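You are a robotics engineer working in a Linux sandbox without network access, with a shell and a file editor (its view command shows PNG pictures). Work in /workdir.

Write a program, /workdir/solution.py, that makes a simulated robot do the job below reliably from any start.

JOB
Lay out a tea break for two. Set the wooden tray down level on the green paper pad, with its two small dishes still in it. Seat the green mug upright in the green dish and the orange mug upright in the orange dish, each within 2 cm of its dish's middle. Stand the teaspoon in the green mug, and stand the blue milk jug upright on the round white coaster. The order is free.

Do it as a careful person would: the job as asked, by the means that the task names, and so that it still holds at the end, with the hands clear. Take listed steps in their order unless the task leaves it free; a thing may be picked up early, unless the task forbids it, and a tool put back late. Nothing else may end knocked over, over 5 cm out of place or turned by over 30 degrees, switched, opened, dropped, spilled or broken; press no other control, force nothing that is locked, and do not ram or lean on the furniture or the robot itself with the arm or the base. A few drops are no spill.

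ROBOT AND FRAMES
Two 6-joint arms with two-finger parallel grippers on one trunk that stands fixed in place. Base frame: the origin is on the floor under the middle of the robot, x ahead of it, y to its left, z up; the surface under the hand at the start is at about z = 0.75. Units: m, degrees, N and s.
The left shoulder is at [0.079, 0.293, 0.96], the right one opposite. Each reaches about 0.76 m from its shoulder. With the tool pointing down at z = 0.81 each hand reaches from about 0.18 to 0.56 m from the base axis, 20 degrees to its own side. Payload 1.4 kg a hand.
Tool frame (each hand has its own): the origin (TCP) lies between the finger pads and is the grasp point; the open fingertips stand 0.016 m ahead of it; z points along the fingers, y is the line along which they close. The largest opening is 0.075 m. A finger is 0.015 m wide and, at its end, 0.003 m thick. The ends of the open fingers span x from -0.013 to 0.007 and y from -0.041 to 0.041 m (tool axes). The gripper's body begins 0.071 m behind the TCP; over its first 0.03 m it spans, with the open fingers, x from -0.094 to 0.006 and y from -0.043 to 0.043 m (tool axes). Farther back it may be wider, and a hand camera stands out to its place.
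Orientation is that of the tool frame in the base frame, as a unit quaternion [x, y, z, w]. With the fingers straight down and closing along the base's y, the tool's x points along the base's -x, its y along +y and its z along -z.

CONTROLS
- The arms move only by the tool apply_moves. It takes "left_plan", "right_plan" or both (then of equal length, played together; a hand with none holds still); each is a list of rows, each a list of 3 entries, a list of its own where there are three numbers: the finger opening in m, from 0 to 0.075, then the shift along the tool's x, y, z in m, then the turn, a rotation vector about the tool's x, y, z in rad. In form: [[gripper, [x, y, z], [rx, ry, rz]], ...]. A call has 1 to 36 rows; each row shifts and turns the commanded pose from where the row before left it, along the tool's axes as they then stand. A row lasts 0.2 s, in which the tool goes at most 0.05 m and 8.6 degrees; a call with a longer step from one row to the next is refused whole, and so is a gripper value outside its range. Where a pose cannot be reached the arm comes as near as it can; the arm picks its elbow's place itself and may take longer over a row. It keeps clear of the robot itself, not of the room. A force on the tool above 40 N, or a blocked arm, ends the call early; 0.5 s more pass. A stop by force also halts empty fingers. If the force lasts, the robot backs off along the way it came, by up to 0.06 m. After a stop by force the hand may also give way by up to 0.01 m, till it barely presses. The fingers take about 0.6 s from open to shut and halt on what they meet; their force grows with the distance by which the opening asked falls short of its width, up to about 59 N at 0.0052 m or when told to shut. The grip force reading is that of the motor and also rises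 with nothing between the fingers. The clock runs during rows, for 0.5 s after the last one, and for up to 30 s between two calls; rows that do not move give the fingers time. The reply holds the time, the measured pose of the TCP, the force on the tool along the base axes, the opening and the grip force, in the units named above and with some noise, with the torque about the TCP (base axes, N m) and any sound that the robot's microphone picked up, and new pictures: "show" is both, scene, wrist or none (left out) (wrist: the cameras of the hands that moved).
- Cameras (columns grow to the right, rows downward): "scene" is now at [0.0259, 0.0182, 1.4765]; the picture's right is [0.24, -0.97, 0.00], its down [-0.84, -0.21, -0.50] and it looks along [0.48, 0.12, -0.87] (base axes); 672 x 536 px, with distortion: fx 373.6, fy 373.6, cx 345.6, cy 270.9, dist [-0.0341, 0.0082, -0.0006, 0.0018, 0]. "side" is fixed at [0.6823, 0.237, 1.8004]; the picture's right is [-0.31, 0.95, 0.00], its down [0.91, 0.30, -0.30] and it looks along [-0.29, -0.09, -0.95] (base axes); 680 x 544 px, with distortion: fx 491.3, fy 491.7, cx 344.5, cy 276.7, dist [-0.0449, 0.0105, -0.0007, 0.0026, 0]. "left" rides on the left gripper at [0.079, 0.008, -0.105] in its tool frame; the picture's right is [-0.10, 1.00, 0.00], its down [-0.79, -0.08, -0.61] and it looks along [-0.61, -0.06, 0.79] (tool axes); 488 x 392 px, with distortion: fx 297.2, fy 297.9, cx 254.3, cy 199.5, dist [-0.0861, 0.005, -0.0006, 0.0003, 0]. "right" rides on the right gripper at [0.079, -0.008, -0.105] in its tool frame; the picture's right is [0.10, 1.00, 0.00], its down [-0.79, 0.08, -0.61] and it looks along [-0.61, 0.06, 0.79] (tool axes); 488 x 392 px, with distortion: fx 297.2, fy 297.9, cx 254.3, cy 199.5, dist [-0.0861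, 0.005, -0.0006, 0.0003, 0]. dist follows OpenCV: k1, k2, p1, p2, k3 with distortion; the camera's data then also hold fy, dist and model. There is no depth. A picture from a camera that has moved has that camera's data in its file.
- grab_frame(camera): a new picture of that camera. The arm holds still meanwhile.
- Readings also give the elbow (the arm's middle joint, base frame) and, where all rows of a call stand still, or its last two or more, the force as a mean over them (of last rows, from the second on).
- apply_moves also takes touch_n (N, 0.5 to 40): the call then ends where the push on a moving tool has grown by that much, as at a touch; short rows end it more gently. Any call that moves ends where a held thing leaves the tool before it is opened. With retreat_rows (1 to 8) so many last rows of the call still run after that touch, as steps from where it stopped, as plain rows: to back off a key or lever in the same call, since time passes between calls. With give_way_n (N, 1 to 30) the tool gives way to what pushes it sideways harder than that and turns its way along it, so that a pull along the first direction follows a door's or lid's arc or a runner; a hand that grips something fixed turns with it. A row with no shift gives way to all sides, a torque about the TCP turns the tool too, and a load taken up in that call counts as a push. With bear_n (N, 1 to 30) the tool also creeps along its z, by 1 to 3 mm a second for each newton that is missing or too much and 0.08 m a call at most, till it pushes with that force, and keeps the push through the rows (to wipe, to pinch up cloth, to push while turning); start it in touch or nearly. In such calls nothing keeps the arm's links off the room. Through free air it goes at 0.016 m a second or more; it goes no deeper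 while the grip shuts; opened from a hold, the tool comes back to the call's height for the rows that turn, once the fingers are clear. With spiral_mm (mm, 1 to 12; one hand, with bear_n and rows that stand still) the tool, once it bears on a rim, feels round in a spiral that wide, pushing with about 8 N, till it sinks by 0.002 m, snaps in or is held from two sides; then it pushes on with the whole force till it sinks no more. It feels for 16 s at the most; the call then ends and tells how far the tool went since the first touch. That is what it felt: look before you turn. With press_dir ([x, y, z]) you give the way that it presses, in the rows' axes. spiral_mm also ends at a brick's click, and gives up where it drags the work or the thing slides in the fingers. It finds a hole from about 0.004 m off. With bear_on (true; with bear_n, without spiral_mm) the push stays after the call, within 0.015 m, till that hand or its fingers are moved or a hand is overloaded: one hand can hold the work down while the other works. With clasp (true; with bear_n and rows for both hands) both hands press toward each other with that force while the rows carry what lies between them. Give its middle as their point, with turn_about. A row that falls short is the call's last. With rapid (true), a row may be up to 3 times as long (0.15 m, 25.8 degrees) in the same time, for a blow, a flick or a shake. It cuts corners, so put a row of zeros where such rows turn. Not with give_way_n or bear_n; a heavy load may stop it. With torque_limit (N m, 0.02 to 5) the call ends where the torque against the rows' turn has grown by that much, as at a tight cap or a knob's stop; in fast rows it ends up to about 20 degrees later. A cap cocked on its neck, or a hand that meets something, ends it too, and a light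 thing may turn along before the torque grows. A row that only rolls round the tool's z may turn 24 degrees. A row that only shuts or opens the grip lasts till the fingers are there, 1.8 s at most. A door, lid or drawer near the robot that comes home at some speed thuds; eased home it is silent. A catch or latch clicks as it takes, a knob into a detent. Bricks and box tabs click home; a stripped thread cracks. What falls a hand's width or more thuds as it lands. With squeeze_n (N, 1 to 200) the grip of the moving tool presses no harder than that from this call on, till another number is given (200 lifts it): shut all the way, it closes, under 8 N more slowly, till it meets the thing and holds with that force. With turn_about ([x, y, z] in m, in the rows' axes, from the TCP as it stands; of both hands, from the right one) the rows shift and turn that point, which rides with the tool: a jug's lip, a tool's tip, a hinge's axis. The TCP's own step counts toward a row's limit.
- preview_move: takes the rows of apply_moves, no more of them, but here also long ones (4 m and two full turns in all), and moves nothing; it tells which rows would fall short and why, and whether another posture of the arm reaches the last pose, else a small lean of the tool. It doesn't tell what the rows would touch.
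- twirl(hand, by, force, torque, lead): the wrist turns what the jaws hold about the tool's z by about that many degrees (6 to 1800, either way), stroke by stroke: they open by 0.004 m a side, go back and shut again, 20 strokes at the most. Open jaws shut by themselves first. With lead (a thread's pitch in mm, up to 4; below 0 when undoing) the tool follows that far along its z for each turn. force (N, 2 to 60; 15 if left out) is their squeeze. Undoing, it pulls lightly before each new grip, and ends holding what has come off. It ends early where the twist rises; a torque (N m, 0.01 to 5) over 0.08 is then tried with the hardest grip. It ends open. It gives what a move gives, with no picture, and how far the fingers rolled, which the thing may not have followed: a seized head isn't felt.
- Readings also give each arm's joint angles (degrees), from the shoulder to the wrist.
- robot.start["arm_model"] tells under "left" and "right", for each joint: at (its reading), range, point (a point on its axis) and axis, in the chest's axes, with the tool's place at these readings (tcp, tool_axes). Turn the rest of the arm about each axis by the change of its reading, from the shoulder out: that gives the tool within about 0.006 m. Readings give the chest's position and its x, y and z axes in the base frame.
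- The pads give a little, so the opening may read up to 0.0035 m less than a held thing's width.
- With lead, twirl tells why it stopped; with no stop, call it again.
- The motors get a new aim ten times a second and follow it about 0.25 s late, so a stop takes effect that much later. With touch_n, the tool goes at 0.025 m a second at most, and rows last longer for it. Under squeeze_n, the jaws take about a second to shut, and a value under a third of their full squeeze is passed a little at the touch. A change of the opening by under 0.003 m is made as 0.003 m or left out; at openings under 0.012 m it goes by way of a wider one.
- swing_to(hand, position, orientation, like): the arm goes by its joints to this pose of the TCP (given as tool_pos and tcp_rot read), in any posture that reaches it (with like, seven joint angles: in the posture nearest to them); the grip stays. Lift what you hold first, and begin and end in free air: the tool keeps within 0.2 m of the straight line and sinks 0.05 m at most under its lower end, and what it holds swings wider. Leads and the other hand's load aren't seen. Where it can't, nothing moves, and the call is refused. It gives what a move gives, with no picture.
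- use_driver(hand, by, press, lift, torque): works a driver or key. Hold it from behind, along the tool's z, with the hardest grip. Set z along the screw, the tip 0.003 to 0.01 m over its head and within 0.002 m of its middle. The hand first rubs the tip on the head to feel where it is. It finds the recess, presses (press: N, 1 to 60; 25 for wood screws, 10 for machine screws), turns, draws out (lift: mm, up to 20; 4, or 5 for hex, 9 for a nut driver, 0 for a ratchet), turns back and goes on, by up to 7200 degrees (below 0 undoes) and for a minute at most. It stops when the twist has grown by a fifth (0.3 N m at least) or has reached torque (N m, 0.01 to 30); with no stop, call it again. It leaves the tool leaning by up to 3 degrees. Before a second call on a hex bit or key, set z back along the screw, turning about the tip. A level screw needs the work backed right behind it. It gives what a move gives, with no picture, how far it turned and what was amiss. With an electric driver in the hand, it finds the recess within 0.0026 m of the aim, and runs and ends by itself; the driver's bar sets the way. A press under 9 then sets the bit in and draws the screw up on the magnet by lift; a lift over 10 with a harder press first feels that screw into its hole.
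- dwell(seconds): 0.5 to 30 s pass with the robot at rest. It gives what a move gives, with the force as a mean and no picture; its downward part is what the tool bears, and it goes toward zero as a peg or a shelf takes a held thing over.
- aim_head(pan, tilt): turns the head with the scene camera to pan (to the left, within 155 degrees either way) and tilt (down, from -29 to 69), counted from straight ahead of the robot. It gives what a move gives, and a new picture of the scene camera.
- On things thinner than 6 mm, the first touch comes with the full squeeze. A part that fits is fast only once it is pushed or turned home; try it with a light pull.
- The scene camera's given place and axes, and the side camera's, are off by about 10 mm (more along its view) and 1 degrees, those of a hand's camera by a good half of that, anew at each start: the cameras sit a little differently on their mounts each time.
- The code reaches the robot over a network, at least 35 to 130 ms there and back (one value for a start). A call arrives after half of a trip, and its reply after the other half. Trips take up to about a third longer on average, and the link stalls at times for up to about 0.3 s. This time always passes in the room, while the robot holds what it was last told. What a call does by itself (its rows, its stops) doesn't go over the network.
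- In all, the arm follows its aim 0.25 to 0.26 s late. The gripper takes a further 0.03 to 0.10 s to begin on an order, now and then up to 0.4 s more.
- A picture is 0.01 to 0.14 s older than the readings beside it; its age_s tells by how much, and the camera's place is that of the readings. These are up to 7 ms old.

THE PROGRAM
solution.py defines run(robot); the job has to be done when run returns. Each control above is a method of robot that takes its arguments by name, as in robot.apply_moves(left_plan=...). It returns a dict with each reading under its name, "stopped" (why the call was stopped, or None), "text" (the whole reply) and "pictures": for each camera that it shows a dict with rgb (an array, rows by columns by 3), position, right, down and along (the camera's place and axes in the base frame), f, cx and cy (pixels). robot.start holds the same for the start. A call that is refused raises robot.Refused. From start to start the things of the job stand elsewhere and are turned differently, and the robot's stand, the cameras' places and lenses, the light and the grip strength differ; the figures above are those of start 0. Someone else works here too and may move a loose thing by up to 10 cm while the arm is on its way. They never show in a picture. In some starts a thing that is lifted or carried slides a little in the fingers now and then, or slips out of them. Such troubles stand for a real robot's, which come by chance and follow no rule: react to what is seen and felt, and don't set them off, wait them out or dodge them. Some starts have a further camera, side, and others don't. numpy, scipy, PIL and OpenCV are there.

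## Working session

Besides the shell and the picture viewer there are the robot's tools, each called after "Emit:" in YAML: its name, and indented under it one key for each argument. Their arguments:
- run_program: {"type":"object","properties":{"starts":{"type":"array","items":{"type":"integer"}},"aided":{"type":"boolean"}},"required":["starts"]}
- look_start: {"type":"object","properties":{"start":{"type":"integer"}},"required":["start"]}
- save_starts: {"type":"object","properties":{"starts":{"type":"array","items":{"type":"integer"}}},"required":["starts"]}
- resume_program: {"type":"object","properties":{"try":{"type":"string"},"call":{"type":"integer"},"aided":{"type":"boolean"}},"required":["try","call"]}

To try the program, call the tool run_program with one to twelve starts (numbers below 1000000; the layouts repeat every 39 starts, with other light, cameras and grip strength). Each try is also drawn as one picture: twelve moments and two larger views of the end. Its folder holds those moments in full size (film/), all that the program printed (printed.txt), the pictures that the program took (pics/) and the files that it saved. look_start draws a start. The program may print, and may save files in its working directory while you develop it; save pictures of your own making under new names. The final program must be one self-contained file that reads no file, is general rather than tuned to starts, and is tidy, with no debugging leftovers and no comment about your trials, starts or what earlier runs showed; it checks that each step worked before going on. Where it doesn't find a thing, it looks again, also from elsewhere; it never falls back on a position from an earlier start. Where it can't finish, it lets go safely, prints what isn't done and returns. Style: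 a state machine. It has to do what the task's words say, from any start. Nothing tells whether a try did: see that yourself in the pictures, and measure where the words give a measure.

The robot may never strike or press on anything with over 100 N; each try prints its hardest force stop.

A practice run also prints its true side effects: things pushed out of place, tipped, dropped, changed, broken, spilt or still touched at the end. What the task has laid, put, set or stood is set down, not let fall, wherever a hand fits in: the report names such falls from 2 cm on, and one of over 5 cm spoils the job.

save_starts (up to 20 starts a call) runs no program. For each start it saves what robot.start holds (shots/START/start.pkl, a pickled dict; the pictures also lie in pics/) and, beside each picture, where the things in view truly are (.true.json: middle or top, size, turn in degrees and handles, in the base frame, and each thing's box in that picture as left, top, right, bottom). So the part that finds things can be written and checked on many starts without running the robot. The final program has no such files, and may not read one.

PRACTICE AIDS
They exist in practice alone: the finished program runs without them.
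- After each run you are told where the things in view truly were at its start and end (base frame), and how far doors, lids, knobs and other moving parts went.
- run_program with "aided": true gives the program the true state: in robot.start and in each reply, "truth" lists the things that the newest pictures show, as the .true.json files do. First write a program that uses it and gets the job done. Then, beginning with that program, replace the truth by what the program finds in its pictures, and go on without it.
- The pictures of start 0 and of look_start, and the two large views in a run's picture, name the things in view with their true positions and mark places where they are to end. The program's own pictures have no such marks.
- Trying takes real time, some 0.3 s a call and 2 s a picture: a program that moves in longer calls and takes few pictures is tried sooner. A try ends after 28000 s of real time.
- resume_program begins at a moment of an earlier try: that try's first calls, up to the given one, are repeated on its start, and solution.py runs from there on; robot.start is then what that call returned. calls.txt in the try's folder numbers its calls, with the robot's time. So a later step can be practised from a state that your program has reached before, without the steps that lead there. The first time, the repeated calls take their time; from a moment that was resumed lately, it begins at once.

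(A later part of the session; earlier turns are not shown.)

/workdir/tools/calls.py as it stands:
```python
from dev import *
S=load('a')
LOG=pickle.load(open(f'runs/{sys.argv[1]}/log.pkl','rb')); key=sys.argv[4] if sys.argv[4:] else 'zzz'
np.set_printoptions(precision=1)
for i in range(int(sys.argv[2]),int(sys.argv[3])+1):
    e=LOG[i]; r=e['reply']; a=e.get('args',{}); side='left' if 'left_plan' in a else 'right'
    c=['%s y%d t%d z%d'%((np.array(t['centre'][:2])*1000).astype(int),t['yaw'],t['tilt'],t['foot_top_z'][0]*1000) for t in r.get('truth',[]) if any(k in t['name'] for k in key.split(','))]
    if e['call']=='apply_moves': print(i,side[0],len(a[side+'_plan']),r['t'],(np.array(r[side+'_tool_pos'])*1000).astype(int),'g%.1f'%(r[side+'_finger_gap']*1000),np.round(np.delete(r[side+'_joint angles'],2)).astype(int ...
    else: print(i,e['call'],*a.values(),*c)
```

View /workdir/runs/037_start1066/film.png

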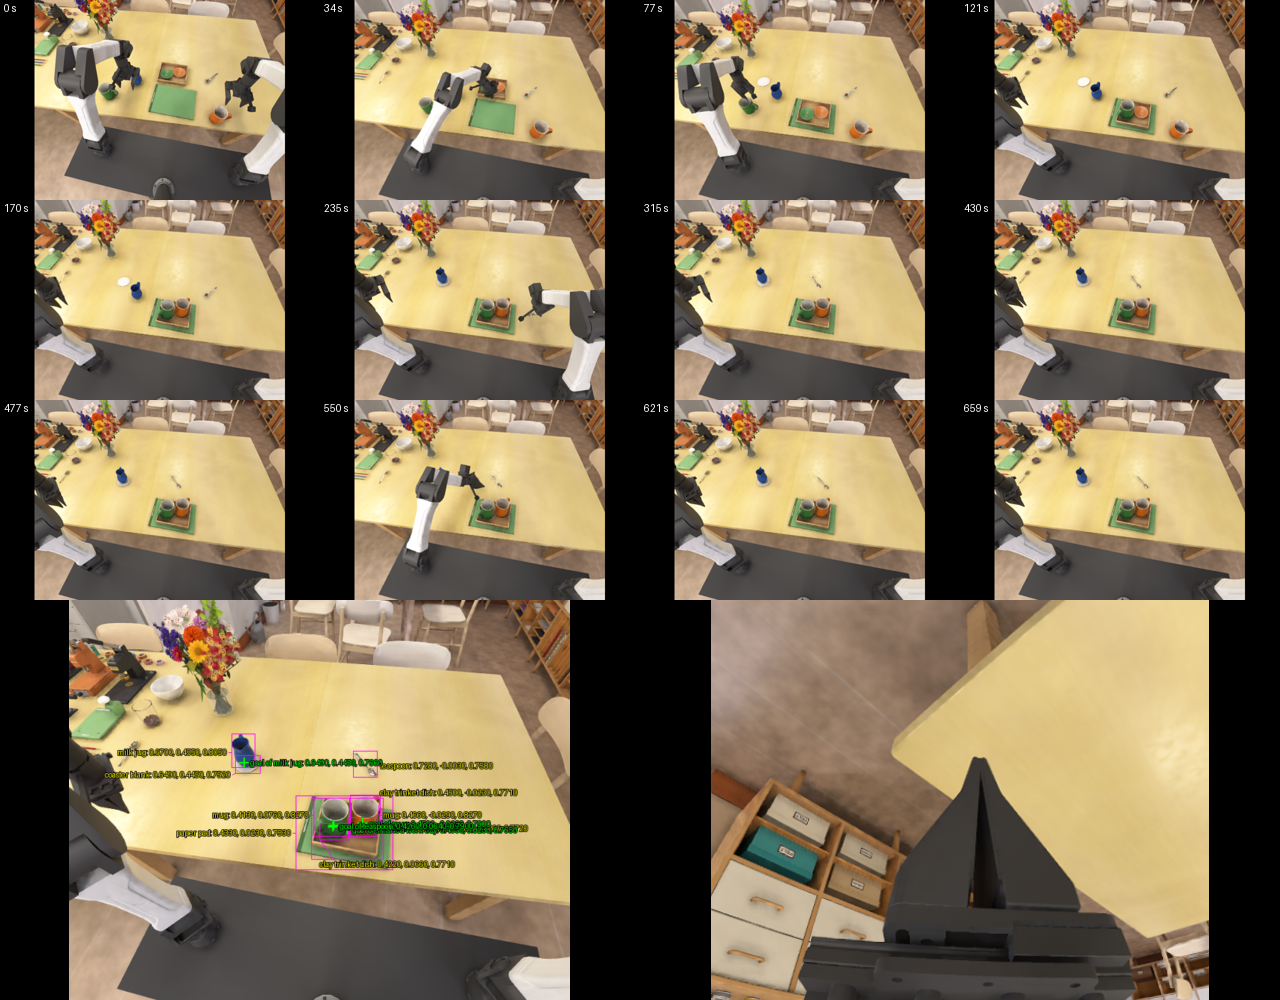

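```bash
cd /workdir; cat prog/d_planner.py
```

```text
# ---------------------------------------------------------------- planning

ROBOT_PLATE = (np.eye(4), [(0, *PLATE_HALF, 0.01, TABLE, PLATE_TOP + 0.005)])
PARKED = {side: joints_for(side, shift(0.25, 0.52 * sign, 1.02) @ pointing(45 * sign, 10))
          for side, sign in zip(SIDES, (1, -1))}
LOOKOUTS = [(side, shift(*ARM_BASE[side]) @ turn("z", swing * sign) @ shift(0.24, 0, 0.05) @ pointing(0))
            for swing in (0, 95, -40, 45) for side, sign in zip(SIDES, (1, -1))]
FULL_SQUEEZE = 200


@dataclass
class Grip:
    """How a kind of thing is taken."""
    opening: float   # of the fingers on the way in and out, at most
    holding: tuple   # the openings that mean it is held
    lift: float      # how far it is raised at either end of its way
    squeeze: float = FULL_SQUEEZE


GRIPS = {"tray": Grip(0.03, (0.002, 0.016), 0.03), "green mug": Grip(0.04, (0.001, 0.02), 0.033),
         "orange mug": Grip(0.04, (0.001, 0.02), 0.033), "jug": Grip(OPEN, (0.001, 0.07), 0.025),
         "spoon": Grip(0.034, (0.0008, 0.012), 0.04, 25)}

SPOON_DROOP = 5          # allowed for in a spoon held by its end, which can only give way downwards
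SPOON_EDGEWISE = 0.004   # a narrower grip means that its stem has rolled over between the fingers
SLIDE_ROOM = 0.0075      # extra room under a carried vessel, in case it slides down between the fingers
TIP_LEAD = 0.016         # how far the fingertips stand ahead of the tool's origin


@dataclass
class Plan:
    name: str
    side: str
    grasp: np.ndarray     # the tool in the thing's frame as the fingers shut
    hold: np.ndarray      # the same once the thing has settled between them
    origin: np.ndarray    # where the thing stood
    goal: np.ndarray      # where it is to end
    final: bool           # if not, the goal is a spot from which it is easier to take
    cost: float
    drags: bool = False   # the thing is not lifted, but drawn along the table
    detours: int = 0      # how often the goal has been chosen anew on the way

    @property
    def opening(self):
        across_middle = np.hypot(*self.grasp[:2, 3]) < 0.02
        return min(GRIPS[self.name].opening, 0.012 if self.drags else OPEN if across_middle else 0.04)


def cost_of(plan):
    return plan.cost if plan else np.inf


# Each of these gives a batch of grasps, the holds that they settle into, and their costs.

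def tray_grasps():
    """Pinches of a long wall near its middle, and of a short wall, where the hand can tilt to reach farther."""
    wall, along, heading, tilt, lean = grid((0, 180), (-0.012, 0, 0.012), (-90, 90), np.arange(-10, 56, 5), (0, 2, 4))
    tips = turn("z", wall) @ shift(0.003 - TRAY_HALF[0], along, TRAY_FLOOR + 0.007)
    hold = pointing(heading, tilt) @ shift(z=-TIP_LEAD)
    long_walls = tips @ turn("y", -lean) @ hold, tips @ hold, 0.25 * lean + 40 * abs(along) + (tilt / 45) ** 2
    wall, along, heading, tilt = grid((-1, 1), np.arange(-0.05, 0.021, 0.005), (0, 180), np.arange(20, 56, 5))
    tips = shift(along, wall * (TRAY_HALF[1] - 0.003), TRAY_FLOOR + 0.005 + 0.005 * np.sin(np.radians(tilt)))
    hold = turn("z", heading) @ tips @ pointing(0, tilt) @ shift(z=-TIP_LEAD)
    short_walls = hold, hold, 1.5 + ((along - 0.01) / 0.035) ** 2 + ((tilt - 40) / 30) ** 2
    return tuple(map(np.concatenate, zip(long_walls, short_walls)))


def rim_pinches(radius, height, places):
    """Pinches of a vessel's rim. The most slanted ones serve a vessel that lies on its side."""
    around, heading, tilt = grid(places, (-90, 90), np.arange(-10, 71, 10))
    depth = np.interp(tilt, (30, 40, 50, 70), (0.012, 0.008, 0.001, -0.003))   # slanted, the finger soon meets the rim
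    grasp = turn("z", around) @ shift(radius, 0, height - depth) @ pointing(heading, tilt) @ shift(0.005)
    return grasp, grasp, (tilt / 30) ** 2 + 0.4 * (abs(wrap(around)) < 60)


def mug_grasps():
    """Pinches of the rim, away from the handle."""
    return rim_pinches(MUG_RADIUS - 0.002, MUG_HEIGHT, np.arange(45, 316, 15))


def jug_grasps():
    """Grasps across the neck and, as a second choice, pinches of the rim; all between spout and handle."""
    off, end, tilt = grid(np.arange(-50, 51, 10), (0, 180), np.arange(20, 81, 5))
    clear_of_handle = (end == 0) | (abs(off) + tilt / 2 < 71)
    off, end, tilt = off[clear_of_handle], end[clear_of_handle], tilt[clear_of_handle]
    neck = shift(z=0.085 + 0.008 * ramp(tilt, 60, 80)) @ pointing(end + off, tilt) @ shift(0.003, 0, 0.002)
    rim, _, rim_cost = rim_pinches(0.028, 0.1, np.r_[45:136:15, 225:316:15])
    grasp = np.concatenate([neck, rim])
    return grasp, grasp, np.r_[1.2 * (off / 50) ** 4 + ((tilt - 55) / 35) ** 2, np.maximum(rim_cost, 4)]


def spoon_grasps():
    """Fingertip pinches across the stem: square ones near its end, and any at its arch, which stands higher."""
    tilts = np.arange(-40, 51, 10)
    at_end = grid((-0.096, -0.086), (0, 180), 0, tilts, 0)
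    at_arch = grid((-0.064, -0.05), (0, 180), np.arange(-60, 61, 15), tilts, (-20, -12, -6, 0, 6, 12, 20))
    along, heading, skew, tilt, lean = np.hstack([at_end, at_arch])
    tips = transform(pointing(0, tilt, lean), [(x, y, 0) for x in (0.0054, -0.008) for y in (-0.006, 0.006)])
    seat = shift(along, 0, 0.001 - tips[..., 2].min(1))
    hold = pointing(heading, tilt, lean) @ shift(z=-TIP_LEAD)
    cost = (skew / 22) ** 2 + (lean / 8) ** 2 + 0.6 * (tilt / 45) ** 2
    cost += 0.2 * (along == -0.096) + 0.8 * (along == -0.05)
    droop = -SPOON_DROOP * (along < -0.08)
    return seat @ turn("z", skew) @ hold, seat @ turn("y", droop) @ hold, cost


def drawn_along(name, pose, heading, length):
    """The pose of a lying thing after a pull. A vessel swings round as it trails behind its handle."""
    handle = shift(*transform(pose, [HANDLE_HOLE])[0])
    across = np.radians(wrap(heading - yaw_of(pose))) * (name in VESSELS)
    swing = np.degrees(across - 2 * np.arctan(np.tan(across / 2) * np.exp(-length / 0.085)))
    return handle @ turn("z", heading) @ shift(length) @ turn("z", swing - heading) @ np.linalg.inv(handle) @ pose


def presses(name, pose):
    """The shut fingertips set on the spoon's bowl or end, or into the handle of a vessel that lies on its side."""
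    spots = transform(pose, [HANDLE_HOLE] if name in VESSELS else [(0, 0, 0.004), (SPOON_END + 0.012, 0, 0.004)])
    tilts, rolls = (10, 25, 40, 45, 50, 55), (-75, -50, 0, 50, 75)
    spot, heading, tilt, roll = grid(range(len(spots)), np.arange(0, 360, 10), tilts, rolls)
    attitude = pointing(heading, tilt) @ turn("z", roll)   # rolled on its side, the hand reaches farther
    corners = transform(attitude, [(x, y, TIP_LEAD) for x in (0.0054, -0.008) for y in (-0.003, 0.003)])
    lowest = corners[np.arange(len(corners)), corners[..., 2].argmin(1)]
    touch = np.c_[(lowest + corners.mean(1))[:, :2] / 2, lowest[:, 2]]
    press = np.linalg.inv(pose) @ shift(*(spots[spot] - touch).T) @ attitude
    cost = spot + (tilt / 50) ** 2 + 0.5 * (roll / 75) ** 2
    if name in VESSELS:
        body = [(np.eye(4), SHAPES[name].solids[:-1])]
        cost += 8 * ramp(nearest_solid(*placed_balls((press, finger_balls(0))), body), 0.002, -0.008)
    return press, press, cost


GRASPS = {"tray": tray_grasps(), "green mug": mug_grasps(), "orange mug": mug_grasps(), "jug": jug_grasps(),
          "spoon": spoon_grasps()}


def sound_grasps(name):
    """The grasps that will do for a thing's final move; the spoon only goes into the mug if it is held by its end."""
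    fingertips = GRASPS[name][1] @ shift(z=TIP_LEAD)
    return [values[(fingertips[:, 0, 3] < -0.08) | (name != "spoon")] for values in GRASPS[name]]


def nearest_solid(points, radii, obstacles):
    """The least distance from each set of balls to the obstacles."""
    least = np.full(points.shape[:-2], 1.0)
    for pose, solids in obstacles:
        x, y, z = np.moveaxis((points - pose[:3, 3]) @ pose[:3, :3], -1, 0)
        for middle, half_x, half_y, rounding, bottom, top in solids:
            dx, dy = abs(x - middle) - half_x, abs(y) - half_y
            flat = np.hypot(np.maximum(dx, 0), np.maximum(dy, 0)) + np.minimum(np.maximum(dx, dy), 0) - rounding
            tall = np.maximum(z - top, bottom - z)
            gap = np.hypot(np.maximum(flat, 0), np.maximum(tall, 0)) + np.minimum(np.maximum(flat, tall), 0)
            least = np.minimum(least, (gap - radii).min(-1))
    return least


def above_table(points, radii):
    return (points[..., 2] - radii).min(-1) - TABLE


def placed_balls(*sets):
    points = np.concatenate([transform(pose, balls[:, :3]) for pose, balls in sets], -2)
    return points, np.concatenate([balls[:, 3] for _, balls in sets])


def standoff(side, tool, back=0.075, up=0.03):
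    """The pose in easy reach that is nearest to one behind and above a grasp."""
    straightest = np.minimum(reaching(side, tool)[..., 2], BENT)
    return tool_pose(side, reaching(side, shift(z=up) @ tool @ shift(z=-back), straightest))


def viewpoint(side, target):
    """A tool pose from which the hand's camera has a place on the table in full view."""
    x, y = target[:2, 3] - ARM_BASE[side][:2]
    reach = np.clip(np.hypot(x, y) - 0.16, 0.2, 0.4)
    swing, tilt = np.degrees([np.arctan2(y, x), np.arctan2(np.hypot(x, y) - reach + 0.08, 0.35)]) - (0, 18)
    return shift(*ARM_BASE[side]) @ turn("z", swing) @ shift(reach, 0, 0.05) @ pointing(0, tilt)


def line(side, start, end, by_joints=False):
    """Joint angles along a straight way of the tool, or of the joints."""
    first, last = reaching(side, np.array([start, end]))
    count = 2 + int(max(distance(start, end) / 0.015, abs(last - first).max() / 4))
    if by_joints:
        return np.linspace(first, last, count)
    step = step_between(start, end)
    poses = np.array([start @ nudge(step * t) for t in np.linspace(0, 1, count)])
    return reaching(side, poses, min(first[2], last[2], BENT))


def high_ways(side, start, end):
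    """The direct way, then ways that go up, across and down, ever higher."""
    top = max(start[2, 3], end[2, 3])
    raised = [[standoff(side, pose, 0, top + rise - pose[2, 3]) for pose in (start, end)]
              for rise in (0, 0.02, 0.04, 0.07, 0.1, 0.14, 0.2)]
    for (first, last), by_joints in product([(start, end), *raised], (False, True)):
        yield np.vstack([line(side, start, first), line(side, first, last, by_joints), line(side, last, end)])


def level_ways(side, start, end, height):
    """Tool poses at one height between two poses, straight and bowed to all sides, each with how far it is bowed."""
    bows = (0, -0.05, 0.05, -0.11, 0.11)
    for by_joints in (False, True):
        straight = tool_pose(side, line(side, at_height(start, height), at_height(end, height), by_joints))
        bulge = np.sin(np.linspace(0, np.pi, len(straight)))
        for x, y in product(bows, bows):
            yield at_height(shift(x * bulge, y * bulge) @ straight, height), np.hypot(x, y)


class Planner:
    """Picks the hand, the grasp and the goal that cost least, and finds ways that keep clear of things."""

    def __init__(self, scene, ignored=()):
        self.scene, self.ignored = scene, ignored
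        self.failed = []   # plans that came to nothing

    def dislike(self, name, grasps):
        """A cost for grasps that are like those that failed."""
        marks = [(0, 0, TIP_LEAD), (0, 0, -0.03), (0.03, 0, 0)]
        apart = (transform(grasps, marks) - transform(plan.grasp, marks) for plan in self.failed if plan.name == name)
        return sum(np.exp(-np.linalg.norm(offsets, axis=2).mean(1) / 0.015) for offsets in apart)

    def obstacles(self, *without):
        names = [name for name in self.scene.known() if name not in without + self.ignored]
        return [(self.scene.pose(name), SHAPES[name].solids) for name in names] + [ROBOT_PLATE]

    def clearance(self, side, joints, gap, target=None, carried=False):
        """The room round the arm. The fingers may touch the target, and so may the rest of the arm if it is carried."""
        links = link_poses(side, joints)
        moving = with_contents(target) if carried else ()
        points, radii = placed_balls((links[-1], PALM_BALLS), *[(links[i], balls) for i, balls in LINK_BALLS.items()])
        room = np.minimum(nearest_solid(points, radii, self.obstacles(*moving)), above_table(points, radii))
        points, radii = placed_balls((links[-1], finger_balls(gap)))
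        if target in VESSELS:
            room = np.minimum(room, above_table(points, radii))
        beside = self.obstacles(target, *moving, "pad", "coaster") if target else self.obstacles()
        return np.minimum(room, nearest_solid(points, radii, beside))

    def thing_clearance(self, name, poses, *without):
        return nearest_solid(*placed_balls((poses, SKINS[name])), self.obstacles(*with_contents(name), *without))

    def station_cost(self, side, name, tools, carried):
        """How awkward it is to take or leave a thing with these tool poses; infinite if it cannot be done."""
        grip, flat = GRIPS[name], tools.reshape(-1, 4, 4)
        joints, lifted = joints_for(side, flat), joints_for(side, shift(z=grip.lift) @ flat)
        room = np.minimum(joint_room(joints), joint_room(lifted) + 3)
        cost = np.full(len(flat), np.inf)
        usable = np.flatnonzero(room > 0)
        for part in np.array_split(usable, 1 + len(usable) // 2000):
            behind = joints_for(side, standoff(side, flat[part], 0.05, 0.01))
            clear = np.minimum(self.clearance(side, joints[part], grip.opening, name, carried),
                               self.clearance(side, behind, grip.opening, name, carried))
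            cost[part] = np.where(clear > 0.002, 2 * np.exp(-room[part] / 10) + 4 * np.exp(-clear / 0.01), np.inf)
        cost += ramp(np.minimum(joints[:, 2], lifted[:, 2]), BENT + 5, BENT - 10)
        return cost.reshape(tools.shape[:-2])

    def goals(self, name):
        """The poses in which a thing may end, and what each costs."""
        if name in DISHES:
            return self.mug_goals(name)
        return {"tray": self.tray_goals, "jug": self.jug_goals, "spoon": self.spoon_goals}[name]()

    def tray_goals(self):
        quarter, skew, along = grid((0, 90, 180, 270), (-20, -10, 0, 10, 20), (-0.03, -0.015, 0, 0.015, 0.03))
        goals = levelled(self.scene.pose("pad"), TABLE + PAD_HEIGHT) @ shift(0, along) @ turn("z", quarter + skew)
        swing = wrap(yaw_of(goals) - yaw_of(self.scene.pose("tray")))
        cost = (swing / 50) ** 2 + (skew / 12) ** 2 + (along / 0.018) ** 2 + 0.5 * (skew != 0)
        return goals, cost + self.crowding("tray", goals, "pad")

    def mug_goals(self, name):
        """In the dish, with the handle away from the other dish."""
        dish = self.scene.pose(DISHES[name])
        goals = levelled(dish, dish[2, 3] + DISH_SEAT) @ turn("z", np.arange(0, 360, 10)) @ shift(-0.003)
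        cost = self.crowding(name, goals, "pad", *with_contents("tray"), *DISHES)
        for other in set(DISHES.values()) & set(self.scene.known()) - {DISHES[name]}:
            handle_gap = distance(goals @ shift(0.07, 0, -DISH_SEAT), self.scene.pose(other)) - MUG_RADIUS
            cost += 4 * np.exp(-(handle_gap - 0.01) / 0.015)
        return goals, cost

    def jug_goals(self):
        """In the coaster's middle, or a little nearer to the robot."""
        off, towards, yaw = grid((0, 0.006, 0.012, 0.018), (150, 180, 210), np.arange(0, 360, 6))
        middle = shift(*self.scene.pose("coaster")[:2, 3], TABLE + COASTER_HEIGHT)
        goals = middle @ turn("z", towards) @ shift(off) @ turn("z", yaw)
        return goals, (off / 0.01) ** 2 + self.crowding("jug", goals, "coaster")

    def spoon_goals(self):
        """Upright or nearly so, with the tip just above the mug's floor."""
        towards, lean, roll = grid(np.arange(0, 360, 30), (0, 9, 18), np.arange(0, 360, 15))
        once = (lean > 0) | (towards == 0)
        towards, lean, roll = towards[once], lean[once], roll[once]
        tip = turn("z", towards) @ shift(-0.018 * np.tan(np.radians(lean)), 0, MUG_FLOOR + 0.006)
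        goals = shift(*self.scene.pose("green mug")[:3, 3]) @ tip @ turn("y", lean) @ turn("z", roll) @ SPOON_UPRIGHT
        return goals, (lean / 18) ** 2

    def crowding(self, name, poses, *without):
        clear = self.thing_clearance(name, poses, *without)
        return np.where(clear > 0, 3 * np.exp(-np.maximum(clear, 0) / 0.008), np.inf)

    def finishing_costs(self, side, name, holds, goals, goal_costs):
        """For each hold, the best of the goals and its cost."""
        usable = np.flatnonzero(np.isfinite(goal_costs))
        if not len(usable) or not len(holds):
            return np.zeros(len(holds), int), np.full(len(holds), np.inf)
        costs = self.station_cost(side, name, goals[usable] @ holds[:, None], True) + goal_costs[usable]
        return usable[costs.argmin(1)], costs.min(1)

    def low_way_cost(self, side, name, hold, goal):
        """How tight the straight way is for a thing that is kept just above the table."""
        start = self.scene.pose(name)
        step = step_between(start, goal)
        poses = shift(z=GRIPS[name].lift) @ np.array([start @ nudge(step * t) for t in np.linspace(0.15, 0.9, 6)])
        clear = min(self.clearance(side, reaching(side, poses @ hold), 0.01, name, True).min(),
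                    self.thing_clearance(name, poses, "pad").min())
        return min(4 * np.exp(-clear / 0.015), 8.0)

    def best_plan(self, name, goals, goal_costs, choices, final):
        grasps, holds, costs = choices
        best, origin = None, self.scene.pose(name)
        for side in SIDES:
            taking = costs + self.dislike(name, grasps) + self.station_cost(side, name, origin @ grasps, False)
            short = [i for i in np.argsort(taking)[:90] if np.isfinite(taking[i])]
            goal, leaving = self.finishing_costs(side, name, holds[short], goals, goal_costs)
            total = taking[short] + leaving
            if name == "tray":
                total += [self.low_way_cost(side, name, holds[i], goals[j]) for i, j in zip(short, goal)]
            if short and total.min() < cost_of(best):
                i = total.argmin()
                best = Plan(name, side, grasps[short[i]], holds[short[i]], origin, goals[goal[i]], final, total[i])
        return best

    def free_spots(self, name):
        """Poses on the bare table near a thing, and the cost of getting there."""
        x, y, yaw = grid(np.arange(0.32, 0.63, 0.06), np.arange(-0.56, 0.57, 0.07), np.arange(0, 360, 30))
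        spots = shift(x, y, TABLE) @ turn("z", yaw)
        spots = spots[distance(spots, self.scene.pose(name)) < 0.4]
        spots = spots[(self.thing_clearance(name, spots) > 0.03) & self.scene.is_bare(spots, 0.07)]
        return spots, 3 * distance(spots, self.scene.pose(name))

    def handy_spots(self, name):
        """Free spots, with the cost of finishing the thing's move from each."""
        spots, away = self.free_spots(name)
        grasps, holds, costs = sound_grasps(name)
        onward = np.full(len(spots), np.inf)
        for side in SIDES:
            total = costs + self.finishing_costs(side, name, holds, *self.goals(name))[1]
            short = [i for i in np.argsort(total)[:12] if np.isfinite(total[i])]
            if short and len(spots):
                taking = self.station_cost(side, name, spots[:, None] @ grasps[short], True)
                onward = np.minimum(onward, (taking + total[short]).min(1))
        onward += away
        best = np.argsort(onward)[:150]
        return spots[best], onward[best]

    def drag_plan(self, name):
        """A plan that draws a lying thing along a free stretch of table, to where it is easier to take, or nearer."""
        length, heading = grid((0.07, 0.12), np.arange(0, 360, 15))
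        pose, pulls = self.scene.pose(name), (turn("z", heading) @ shift(length))[:, :3, 3].T
        ways = drawn_along(name, pose, heading[:, None], length[:, None] * (0.25, 0.5, 0.75, 1))
        ends, (grasps, _, grasp_costs) = ways[:, -1], sound_grasps(name)
        taking = [self.station_cost(side, name, ends[:, None] @ grasps, True) + grasp_costs for side in SIDES]
        costs = np.minimum(np.min(taking, (0, 2)), 8 + 40 * np.hypot(ends[:, 0, 3] - 0.4, abs(ends[:, 1, 3]) - 0.25))
        costs += np.minimum(self.crowding(name, ways), 4 + self.crowding(name, ways, "coaster")).mean(1)
        costs[self.scene.table_margin(ends) < 0.08] = np.inf
        if name in VESSELS:   # the fingers are to pull it, not to push it
            costs[abs(wrap(heading - yaw_of(pose))) > 110] = np.inf
        plan = self.best_plan(name, shift(*pulls) @ pose, costs, presses(name, pose), False)
        return plan and replace(plan, drags=True)

    def plan(self, name):
        """The best way to move a thing to its goal, by way of a free spot if the direct way is poor."""
        direct = self.best_plan(name, *self.goals(name), sound_grasps(name), True)
        if name == "tray":
            return self.make_room(direct) or direct
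        if cost_of(direct) < 4.5:
            return direct
        staged = self.best_plan(name, *self.handy_spots(name), GRASPS[name], False)
        best = staged if cost_of(staged) + 1.5 < cost_of(direct) else direct
        if cost_of(best) > 8 and (name == "spoon" or on_its_side(self.scene.pose(name))):
            return self.drag_plan(name) or best
        return best

    def new_goal(self, plan, final):
        """The plan for a thing in the hand: to its goal if that is asked for and in reach, else to a free spot."""
        hold = np.linalg.inv(self.scene.in_hand(plan.name))
        goals, costs = self.goals(plan.name) if final else self.free_spots(plan.name)
        (best,), (cost,) = self.finishing_costs(plan.side, plan.name, hold[None], goals, costs)
        if np.isfinite(cost):
            return replace(plan, goal=goals[best], final=final, detours=plan.detours + 1)
        return self.new_goal(plan, False) if final else replace(plan, goal=plan.origin, final=False)

    def set_aside(self, name):
        """A plan that takes a thing well away from the tray and the pad."""
        spots, costs = self.free_spots(name)
        lane = np.minimum(*(distance(spots, self.scene.pose(end)) for end in ("tray", "pad")))
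        return self.best_plan(name, spots, np.where(lane > 0.3, costs, np.inf), GRASPS[name], False)

    def make_room(self, direct):
        """A plan that sets a thing aside if it stands in the tray or in its way."""
        hindering = self.scene.mugs_in_tray()
        for names in [(name,) for name in GRIPS if name != "tray"] + [tuple(DISHES)]:
            if cost_of(direct) > 3.5 and set(names) <= set(self.scene.known()):
                without = Planner(self.scene, names)
                freed = without.best_plan("tray", *without.tray_goals(), GRASPS["tray"], True)
                hindering += names[:1] * bool(cost_of(freed) + 3 < cost_of(direct))
        return next(filter(None, map(self.set_aside, hindering)), None)

    def hazard(self, name, starts, end):
        """The lengths of straight ways, with more weight where a thing would slip out over others or near the edge."""
        legs = (end - starts)[:, :2, 3].T
        poses = (shift(*np.linspace(0, legs, 16, axis=1)) @ starts).reshape(-1, 4, 4)
        goal = ("green mug",) if name == "spoon" else ()
        low, high = (self.thing_clearance(name, at_height(poses, TABLE + rise), *goal) for rise in (0.012, 0.1))
        harm = 5 * ramp(low, 0.03, 0) + 20 * ramp(high, 0.03, 0) + 20 * ramp(self.scene.table_margin(poses), 0.08, 0.02)
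        return np.hypot(*legs) * (1 + harm.reshape(16, -1).mean(0))

    def halt(self, side, name, end):
        """A low tool pose beside the tray from which a held thing can safely be taken in, or None."""
        start, goal = self.scene.pose(name), end @ self.scene.in_hand(name)
        spare = above_table(*placed_balls((goal, SKINS[name]))) - GRIPS[name].lift
        reach, towards, lower = grid(np.arange(0.1, 0.26, 0.02), np.radians(np.arange(0, 360, 10)), (1, 0.5, 0))
        offsets = shift(reach * np.cos(towards), reach * np.sin(towards), -lower * spare)
        poses, joints = offsets @ goal, joints_for(side, offsets @ end)
        usable = (joint_room(joints) > 3) & (joints[:, 2] > BENT)
        usable &= self.room(side, within_limits(joints), 0.01, name) > 0.015
        usable &= self.thing_clearance(name, at_height(poses, TABLE + 0.012)) > 0.015
        usable &= self.scene.table_margin(poses) > 0.06
        cost = self.hazard(name, poses, start) + self.hazard(name, poses, goal) + 0.3 * (1 - lower)
        cost[~usable] = np.inf
        return offsets[cost.argmin()] @ end if cost.min() < self.hazard(name, goal[None], start)[0] + 0.5 else None

    def room(self, side, joints, gap, carried):
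        """The room round the arm and what it carries."""
        clear = self.clearance(side, joints, gap, carried, bool(carried))
        if not carried:
            return clear
        poses = tool_pose(side, joints) @ self.scene.in_hand(carried)
        floor = above_table(*placed_balls((poses, SKINS[carried])))
        return np.minimum(clear, np.minimum(floor, self.thing_clearance(carried, poses)))

    def rises_needed(self, side, tools, gap, name, wanted):
        """How far each tool pose must be raised for a carried thing to pass over what is there."""
        rises = np.arange(0, 0.17, 0.0075)
        raised = shift(z=rises[:, None] - SLIDE_ROOM) @ tools
        room = self.room(side, reaching(side, raised), gap, name)
        room[-1] = np.inf
        # Aiming at twice the room, less half of it in height, also lifts the thing where it passes close by another.
        return np.maximum(*(rises[np.argmax(room > wanted(raised, most), 0)] + 0.015 - most for most in (0.015, 0.03)))

    def low_ways(self, side, start, end, gap, name, wanted):
        """Ways that keep a vessel just above what is below it, so that a slip does little harm; the best first."""
        bottom, ways = min(start[2, 3], end[2, 3]), []
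        for tools, bow in level_ways(side, start, end, bottom):
            along = np.r_[0, np.cumsum(distance(tools[1:], tools[:-1]))]
            too_long = ways and along[-1] > ways[0][0]
            if too_long or bow and self.scene.table_margin(tools[1:-1]).min(initial=1) < 0.06:
                continue
            need = self.rises_needed(side, tools, gap, name, wanted)
            need[[0, -1]] = start[2, 3] - bottom, end[2, 3] - bottom
            height = (need - 0.6 * abs(along[:, None] - along)).max(1)
            tools = shift(z=height) @ tools
            joints = joints_for(side, tools)
            if joint_room(joints[1:-1]).min(initial=0) >= min(0, joint_room(joints[[0, -1]]).min()):
                way = np.vstack([line(side, start, tools[0]), within_limits(joints), line(side, tools[-1], end)])
                ways.append((np.diff(along) @ (1 + (height[1:] / 0.04) ** 2), way))
                ways.sort(key=lambda entry: entry[0])
        return [way for _, way in ways]

    def route(self, side, start, end, gap, carried=None):
        """Joint angles from one tool pose to another: the first way that is clear, or else the clearest."""
        at_ends = self.room(side, reaching(side, np.array([start, end])), gap, carried).min()

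        def wanted(tools, most=0.014 if carried else 0.035):
            """The room asked for, which is less near the ends if those are tight themselves."""
            return np.minimum(at_ends - 0.003 + 0.3 * np.minimum(distance(tools, start), distance(tools, end)), most)

        low = self.low_ways(side, start, end, gap, carried, wanted) if carried in VESSELS else []
        best, best_margin = None, -np.inf
        for way in chain(low, high_ways(side, start, end)):
            if abs(np.diff(way, axis=0)).max() < 12:
                margin = (self.room(side, way, gap, carried) - wanted(tool_pose(side, way))).min()
                if margin >= 0:
                    return way
                if margin > best_margin:
                    best, best_margin = way, margin
        return best
```

```bash
cd /workdir; sed -n 1,60p tools/show.py; python3 tools/calls.py 037_start1066 145 185 | cut -c1-220
```

```text
from dev import *
S=load('abc')
def scene_of(d):
    sc=S.Scene.__new__(S.Scene); import copy; sc.__dict__=copy.deepcopy(d); sc.__dict__.setdefault("refuted",{k:[] for k in S.SHAPES}); sc.__dict__.setdefault("unsteady",set()); sc.__dict__.setdefault("empty_mouths",[]); sc.__dict__.setdefault("set_down",set()); sc.__dict__.setdefault("casts",{k:[] for k in ("scene","side","left","right")}); return sc
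def pic_of(L):
    p=dict(L['picture']); p['rgb']=cv2.imdecode(p['rgb'],1); return p
def looks(run): return pickle.load(open(f'/workdir/runs/{run}/looks.pkl','rb'))
if __name__=='__main__':
    ims=[];lab=[]; redo='-r' in sys.argv; raw='-n' in sys.argv
    for a in sys.argv[1:]:
        if a[0]=='-': continue
        if '_' in a: LK=looks(a); continue
        L=LK[int(a)]; p=pic_of(L); sc=scene_of(L['before' if redo else 'after'])
        if redo: print(a,sorted(sc.observe(p,L['camera'],L['wanted'])))
        im=p['rgb'][...,::-1].copy() if raw else draw(S,sc,p,L['camera'],1)
        if L['camera']=='scene' and '-f' not in sys.argv:
            c=S.View(p).pixels((np.linalg.inv(sc.pose('scene camera'))@sc.pose('tray'))[:3,3]); im=draw(S,sc,p,'scene',2.5) if not raw else cv2.resize(im,None,fx=2.5,fy=2.5)
            im=cv2.getRectSubPix(im,(488,392),tuple(c*2.5))
        ims.append(cv2.resize(im,(488,392))); lab.append(a)
    mont(ims,'out/m1.png',min(4,len(ims)),1,lab)
145 r 8 269.9 [ 475 -295  767] g7.8 [-10  49  88  45  79  74] F [-3  0  7]
146 r 11 272.7 [ 474 -295  805] g7.8 [-10  45  86  52  79  74] F [ 1 -1 -2]
147 grab_frame right
148 r 36 281.5 [654  15 957] g0.0 [ 31  48  74 -17 105   5] F [0 0 0]
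149 r 4 282.9 [654  15 957] g0.0 [ 31  48  74 -17 105   5] F [0 0 1]
150 r 3 284.3 [654  15 957] g34.0 [ 31  48  74 -17 105   5] F [0 0 0]
151 r 12 287.3 [ 618    6 1004] g34.0 [ 32  36  83 -14 106   5] F [4 3 0]
152 r 22 292.3 [ 256 -521 1019] g34.0 [-49   5  89  74  88  -4] F [-2  4 -3]
153 aim_head 10.2 55
154 r 28 301.4 [641 -42 846] g12.0 [ 19  54  74   3  56 -76] F [-7 -1  1]
155 grab_frame right
156 r 4 304.3 [642 -43 848] g12.0 [ 19  54  74   4  56 -76] F [0 0 1]
157 r 3 305.5 [642 -43 848] g12.0 [ 19  54  74   4  56 -76] F [0 0 0]
158 r 12 308.5 [627 -70 906] g12.0 [ 16  44  78  11  55 -78] F [ 5  2 -2]
159 r 28 314.7 [ 254 -522 1020] g12.0 [-50   5  90  74  88  -4] F [-1  3 -2]
160 aim_head 10.2 55
161 l 25 323.5 [631  61 854] g12.0 [ 23  51  72  12  77 -62] F [-7  2  1]
162 grab_frame left
163 l 11 326.6 [656  47 800] g12.0 [ 23  63  60  12  78 -60] F [-6  2  1]
164 grab_frame left
165 l 11 330.8 [685  74 802] g12.0 [ 17  70  46  23  64 -75] F [-8  2  1]
166 grab_frame left
167 l 3 332.5 [685  74 801] g0.1 [ 17  71  45  24  64 -75] F [0 0 1]
168 l 9 334.9 [699  56 786] g0.1 [ 18  86  17  37  65 -75] F [-3  2  2]
169 dwell 4
170 l 4 340.9 [698  57 783] g0.1 [ 18  86  17  36  65 -75] F [1 0 0]
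171 dwell 4
172 l 4 346.9 [694  57 774] g0.1 [ 18  86  20  36  66 -74] F [-1  0  0]
173 dwell 4
174 l 8 353.6 [702  56 794] g0.1 [ 18  86  17  36  65 -75] F [ 0  1 -2]
175 dwell 4
176 l 14 361.6 [704  53 767] g0.1 [ 18  88  19  31  65 -74] F [ 1 -1  2]
177 dwell 4
178 l 30 372.8 [618 127 766] g0.1 [ 16  54  91 -10  71 -67] F [ 4 -2 -2]
179 l 4 374.2 [618 126 766] g0.1 [ 16  54  91 -10  72 -67] F [-2  1  0]
180 l 10 376.8 [619 126 803] g0.1 [ 16  49  91  -5  72 -67] F [ 1  0 -3]
181 l 25 382.4 [ 250  518 1016] g0.1 [-50   4  91  74  88  -3] F [-1 -3 -2]
182 aim_head 10.2 55
183 l 25 391.0 [632  63 853] g12.2 [ 22  51  72  13  77 -61] F [-6  4  0]
184 grab_frame left
185 l 11 394.1 [658  46 801] g12.2 [ 23  64  60  12  77 -60] F [-7  3  2]
```

```bash
cd /workdir; OMP_NUM_THREADS=1 python3 tools/show.py 037_start1066 64 65 66 67 68 69 70 72 74 76 78 79; cat prog/e_arm.py
```

```text
# ---------------------------------------------------------------- moving an arm

STIFFNESS = np.array([80.0, 80.0, 90.0, 15.0, 16.0, 18.0])   # N m per radian
FRICTION = np.array([0.2, 0.6, 0.35, 0.35, 0.3, 0.25])      # degrees by which a moving joint stays behind
FAST, STEADY, SLOW, GENTLE = (0.04, 7.0), (0.022, 5.0), (0.011, 2.5), (0.005, 1.5)   # shift and turn per row
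RESTING_ROWS = 3   # at the end of a move: a picture only agrees with the readings once the hand is still


class Stopped(Exception):
    """A move was cut short by a push on the hand, or by the loss of what it held."""


def friction_lead(joints):
    """By how much each joint's command must run ahead along a way."""
    def next_lead(lead, step):
        return np.clip(lead + 4 * step, -FRICTION, FRICTION)

    return np.array(list(accumulate(np.diff(joints, axis=0), next_lead, initial=np.zeros(6))))


def eased(side, joints, pace):
    """A tool pose for each row of a move along a way, easing in and out."""
    poses = tool_pose(side, joints)
    steps = np.array([step_between(a, b) for a, b in zip(poses, poses[1:])])
    rows = np.r_[0, np.cumsum(np.max([np.linalg.norm(steps[:, :3], axis=1) / pace[0],
                                      np.degrees(np.linalg.norm(steps[:, 3:], axis=1)) / pace[1],
                                      abs(np.diff(joints, axis=0)).max(1) / 9], axis=0) + 1e-6)]
    count = int(rows[-1]) + (3 if rows[-1] > 2 else 1)
    speed = np.minimum(np.minimum(np.arange(1, count + 1), np.arange(count, 0, -1)) / 3, 1)
    times = np.cumsum(np.r_[speed, np.zeros(RESTING_ROWS)]) / speed.sum() * rows[-1]
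    return tool_pose(side, np.transpose([np.interp(times, rows, angle) for angle in joints.T]))


class Arm:
    """Moves one arm through true poses, allowing for its reading errors, its sag and its friction."""

    def __init__(self, robot, scene, side):
        self.robot, self.scene, self.side = robot, scene, side
        self.aim = scene.reading(side)
        self.opening = OPEN
        self.load = None          # weight and its centre in the tool frame
        self.trim = np.zeros(6)   # joint angles added to make up for what the arm fell short by

    @property
    def pose(self):
        return self.scene.pose(self.side)

    @property
    def gap(self):
        return self.scene.gap[self.side]

    def sag(self, joints):
        if self.load is None:
            return np.zeros(6)
        weight, centre = self.load
        force = -weight * tool_pose(self.side, joints)[2, :3]
        return np.degrees(jacobian(self.side, joints).T @ np.r_[force, np.cross(centre, force)] / STIFFNESS)

    def send(self, aims, **options):
        for first in range(0, len(aims), 36):
            poses = [self.aim, *aims[first:first + 36]]
            steps = map(step_between, poses, poses[1:])
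            rows = [[self.opening, step[:3].tolist(), step[3:].tolist()] for step in steps]
            reply = self.robot.apply_moves(**{self.side + "_plan": rows}, **options)
            self.scene.read(reply)
            self.aim = poses[-1]
            if reply["stopped"]:
                self.aim, self.trim = self.scene.reading(self.side), np.zeros(6)
                raise Stopped(reply["stopped"])

    def follow(self, way, pace):
        """Goes along joint angles that stand for true poses."""
        joints = self.scene.joint_readings(self.side, tool_pose(self.side, way))
        joints = joints + friction_lead(joints) - [self.sag(row) for row in joints] + self.trim
        fade = np.linspace(1, 0, len(joints))[:, None] ** 2
        joints += fade * (joints_for(self.side, self.aim) - joints[0])
        self.send(eased(self.side, np.clip(joints, JOINT_MIN - (1, 1, 3, 0.5, 0.5, 0.5), JOINT_MAX + 0.5), pace))
        if self.scene.joints[self.side][2] < BENT - 5:
            self.scene.read(self.robot.dwell(seconds=4))

    def go(self, target, pace=SLOW):
        self.follow(line(self.side, self.pose, target), pace)

    def make_up_for(self, target):
        """Adds what the arm now falls short of a pose by to its coming moves."""
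        short = self.scene.joint_readings(self.side, target) - self.scene.joints[self.side]
        self.trim = np.clip(self.trim + 0.8 * short, -5, 5)

    def settle(self, target, tolerance=0.002, tries=3):
        for _ in range(tries):
            if distance(self.pose, target) < tolerance:
                break
            self.make_up_for(target)
            self.go(target)

    def relax(self):
        """Stops pulling or pushing: the command comes to where the tool is."""
        self.load, self.trim = None, np.zeros(6)
        self.go(self.pose)

    def set_fingers(self, opening, squeeze=FULL_SQUEEZE, rows=3):
        self.opening = opening
        self.send([self.aim] * rows, squeeze_n=squeeze)
```

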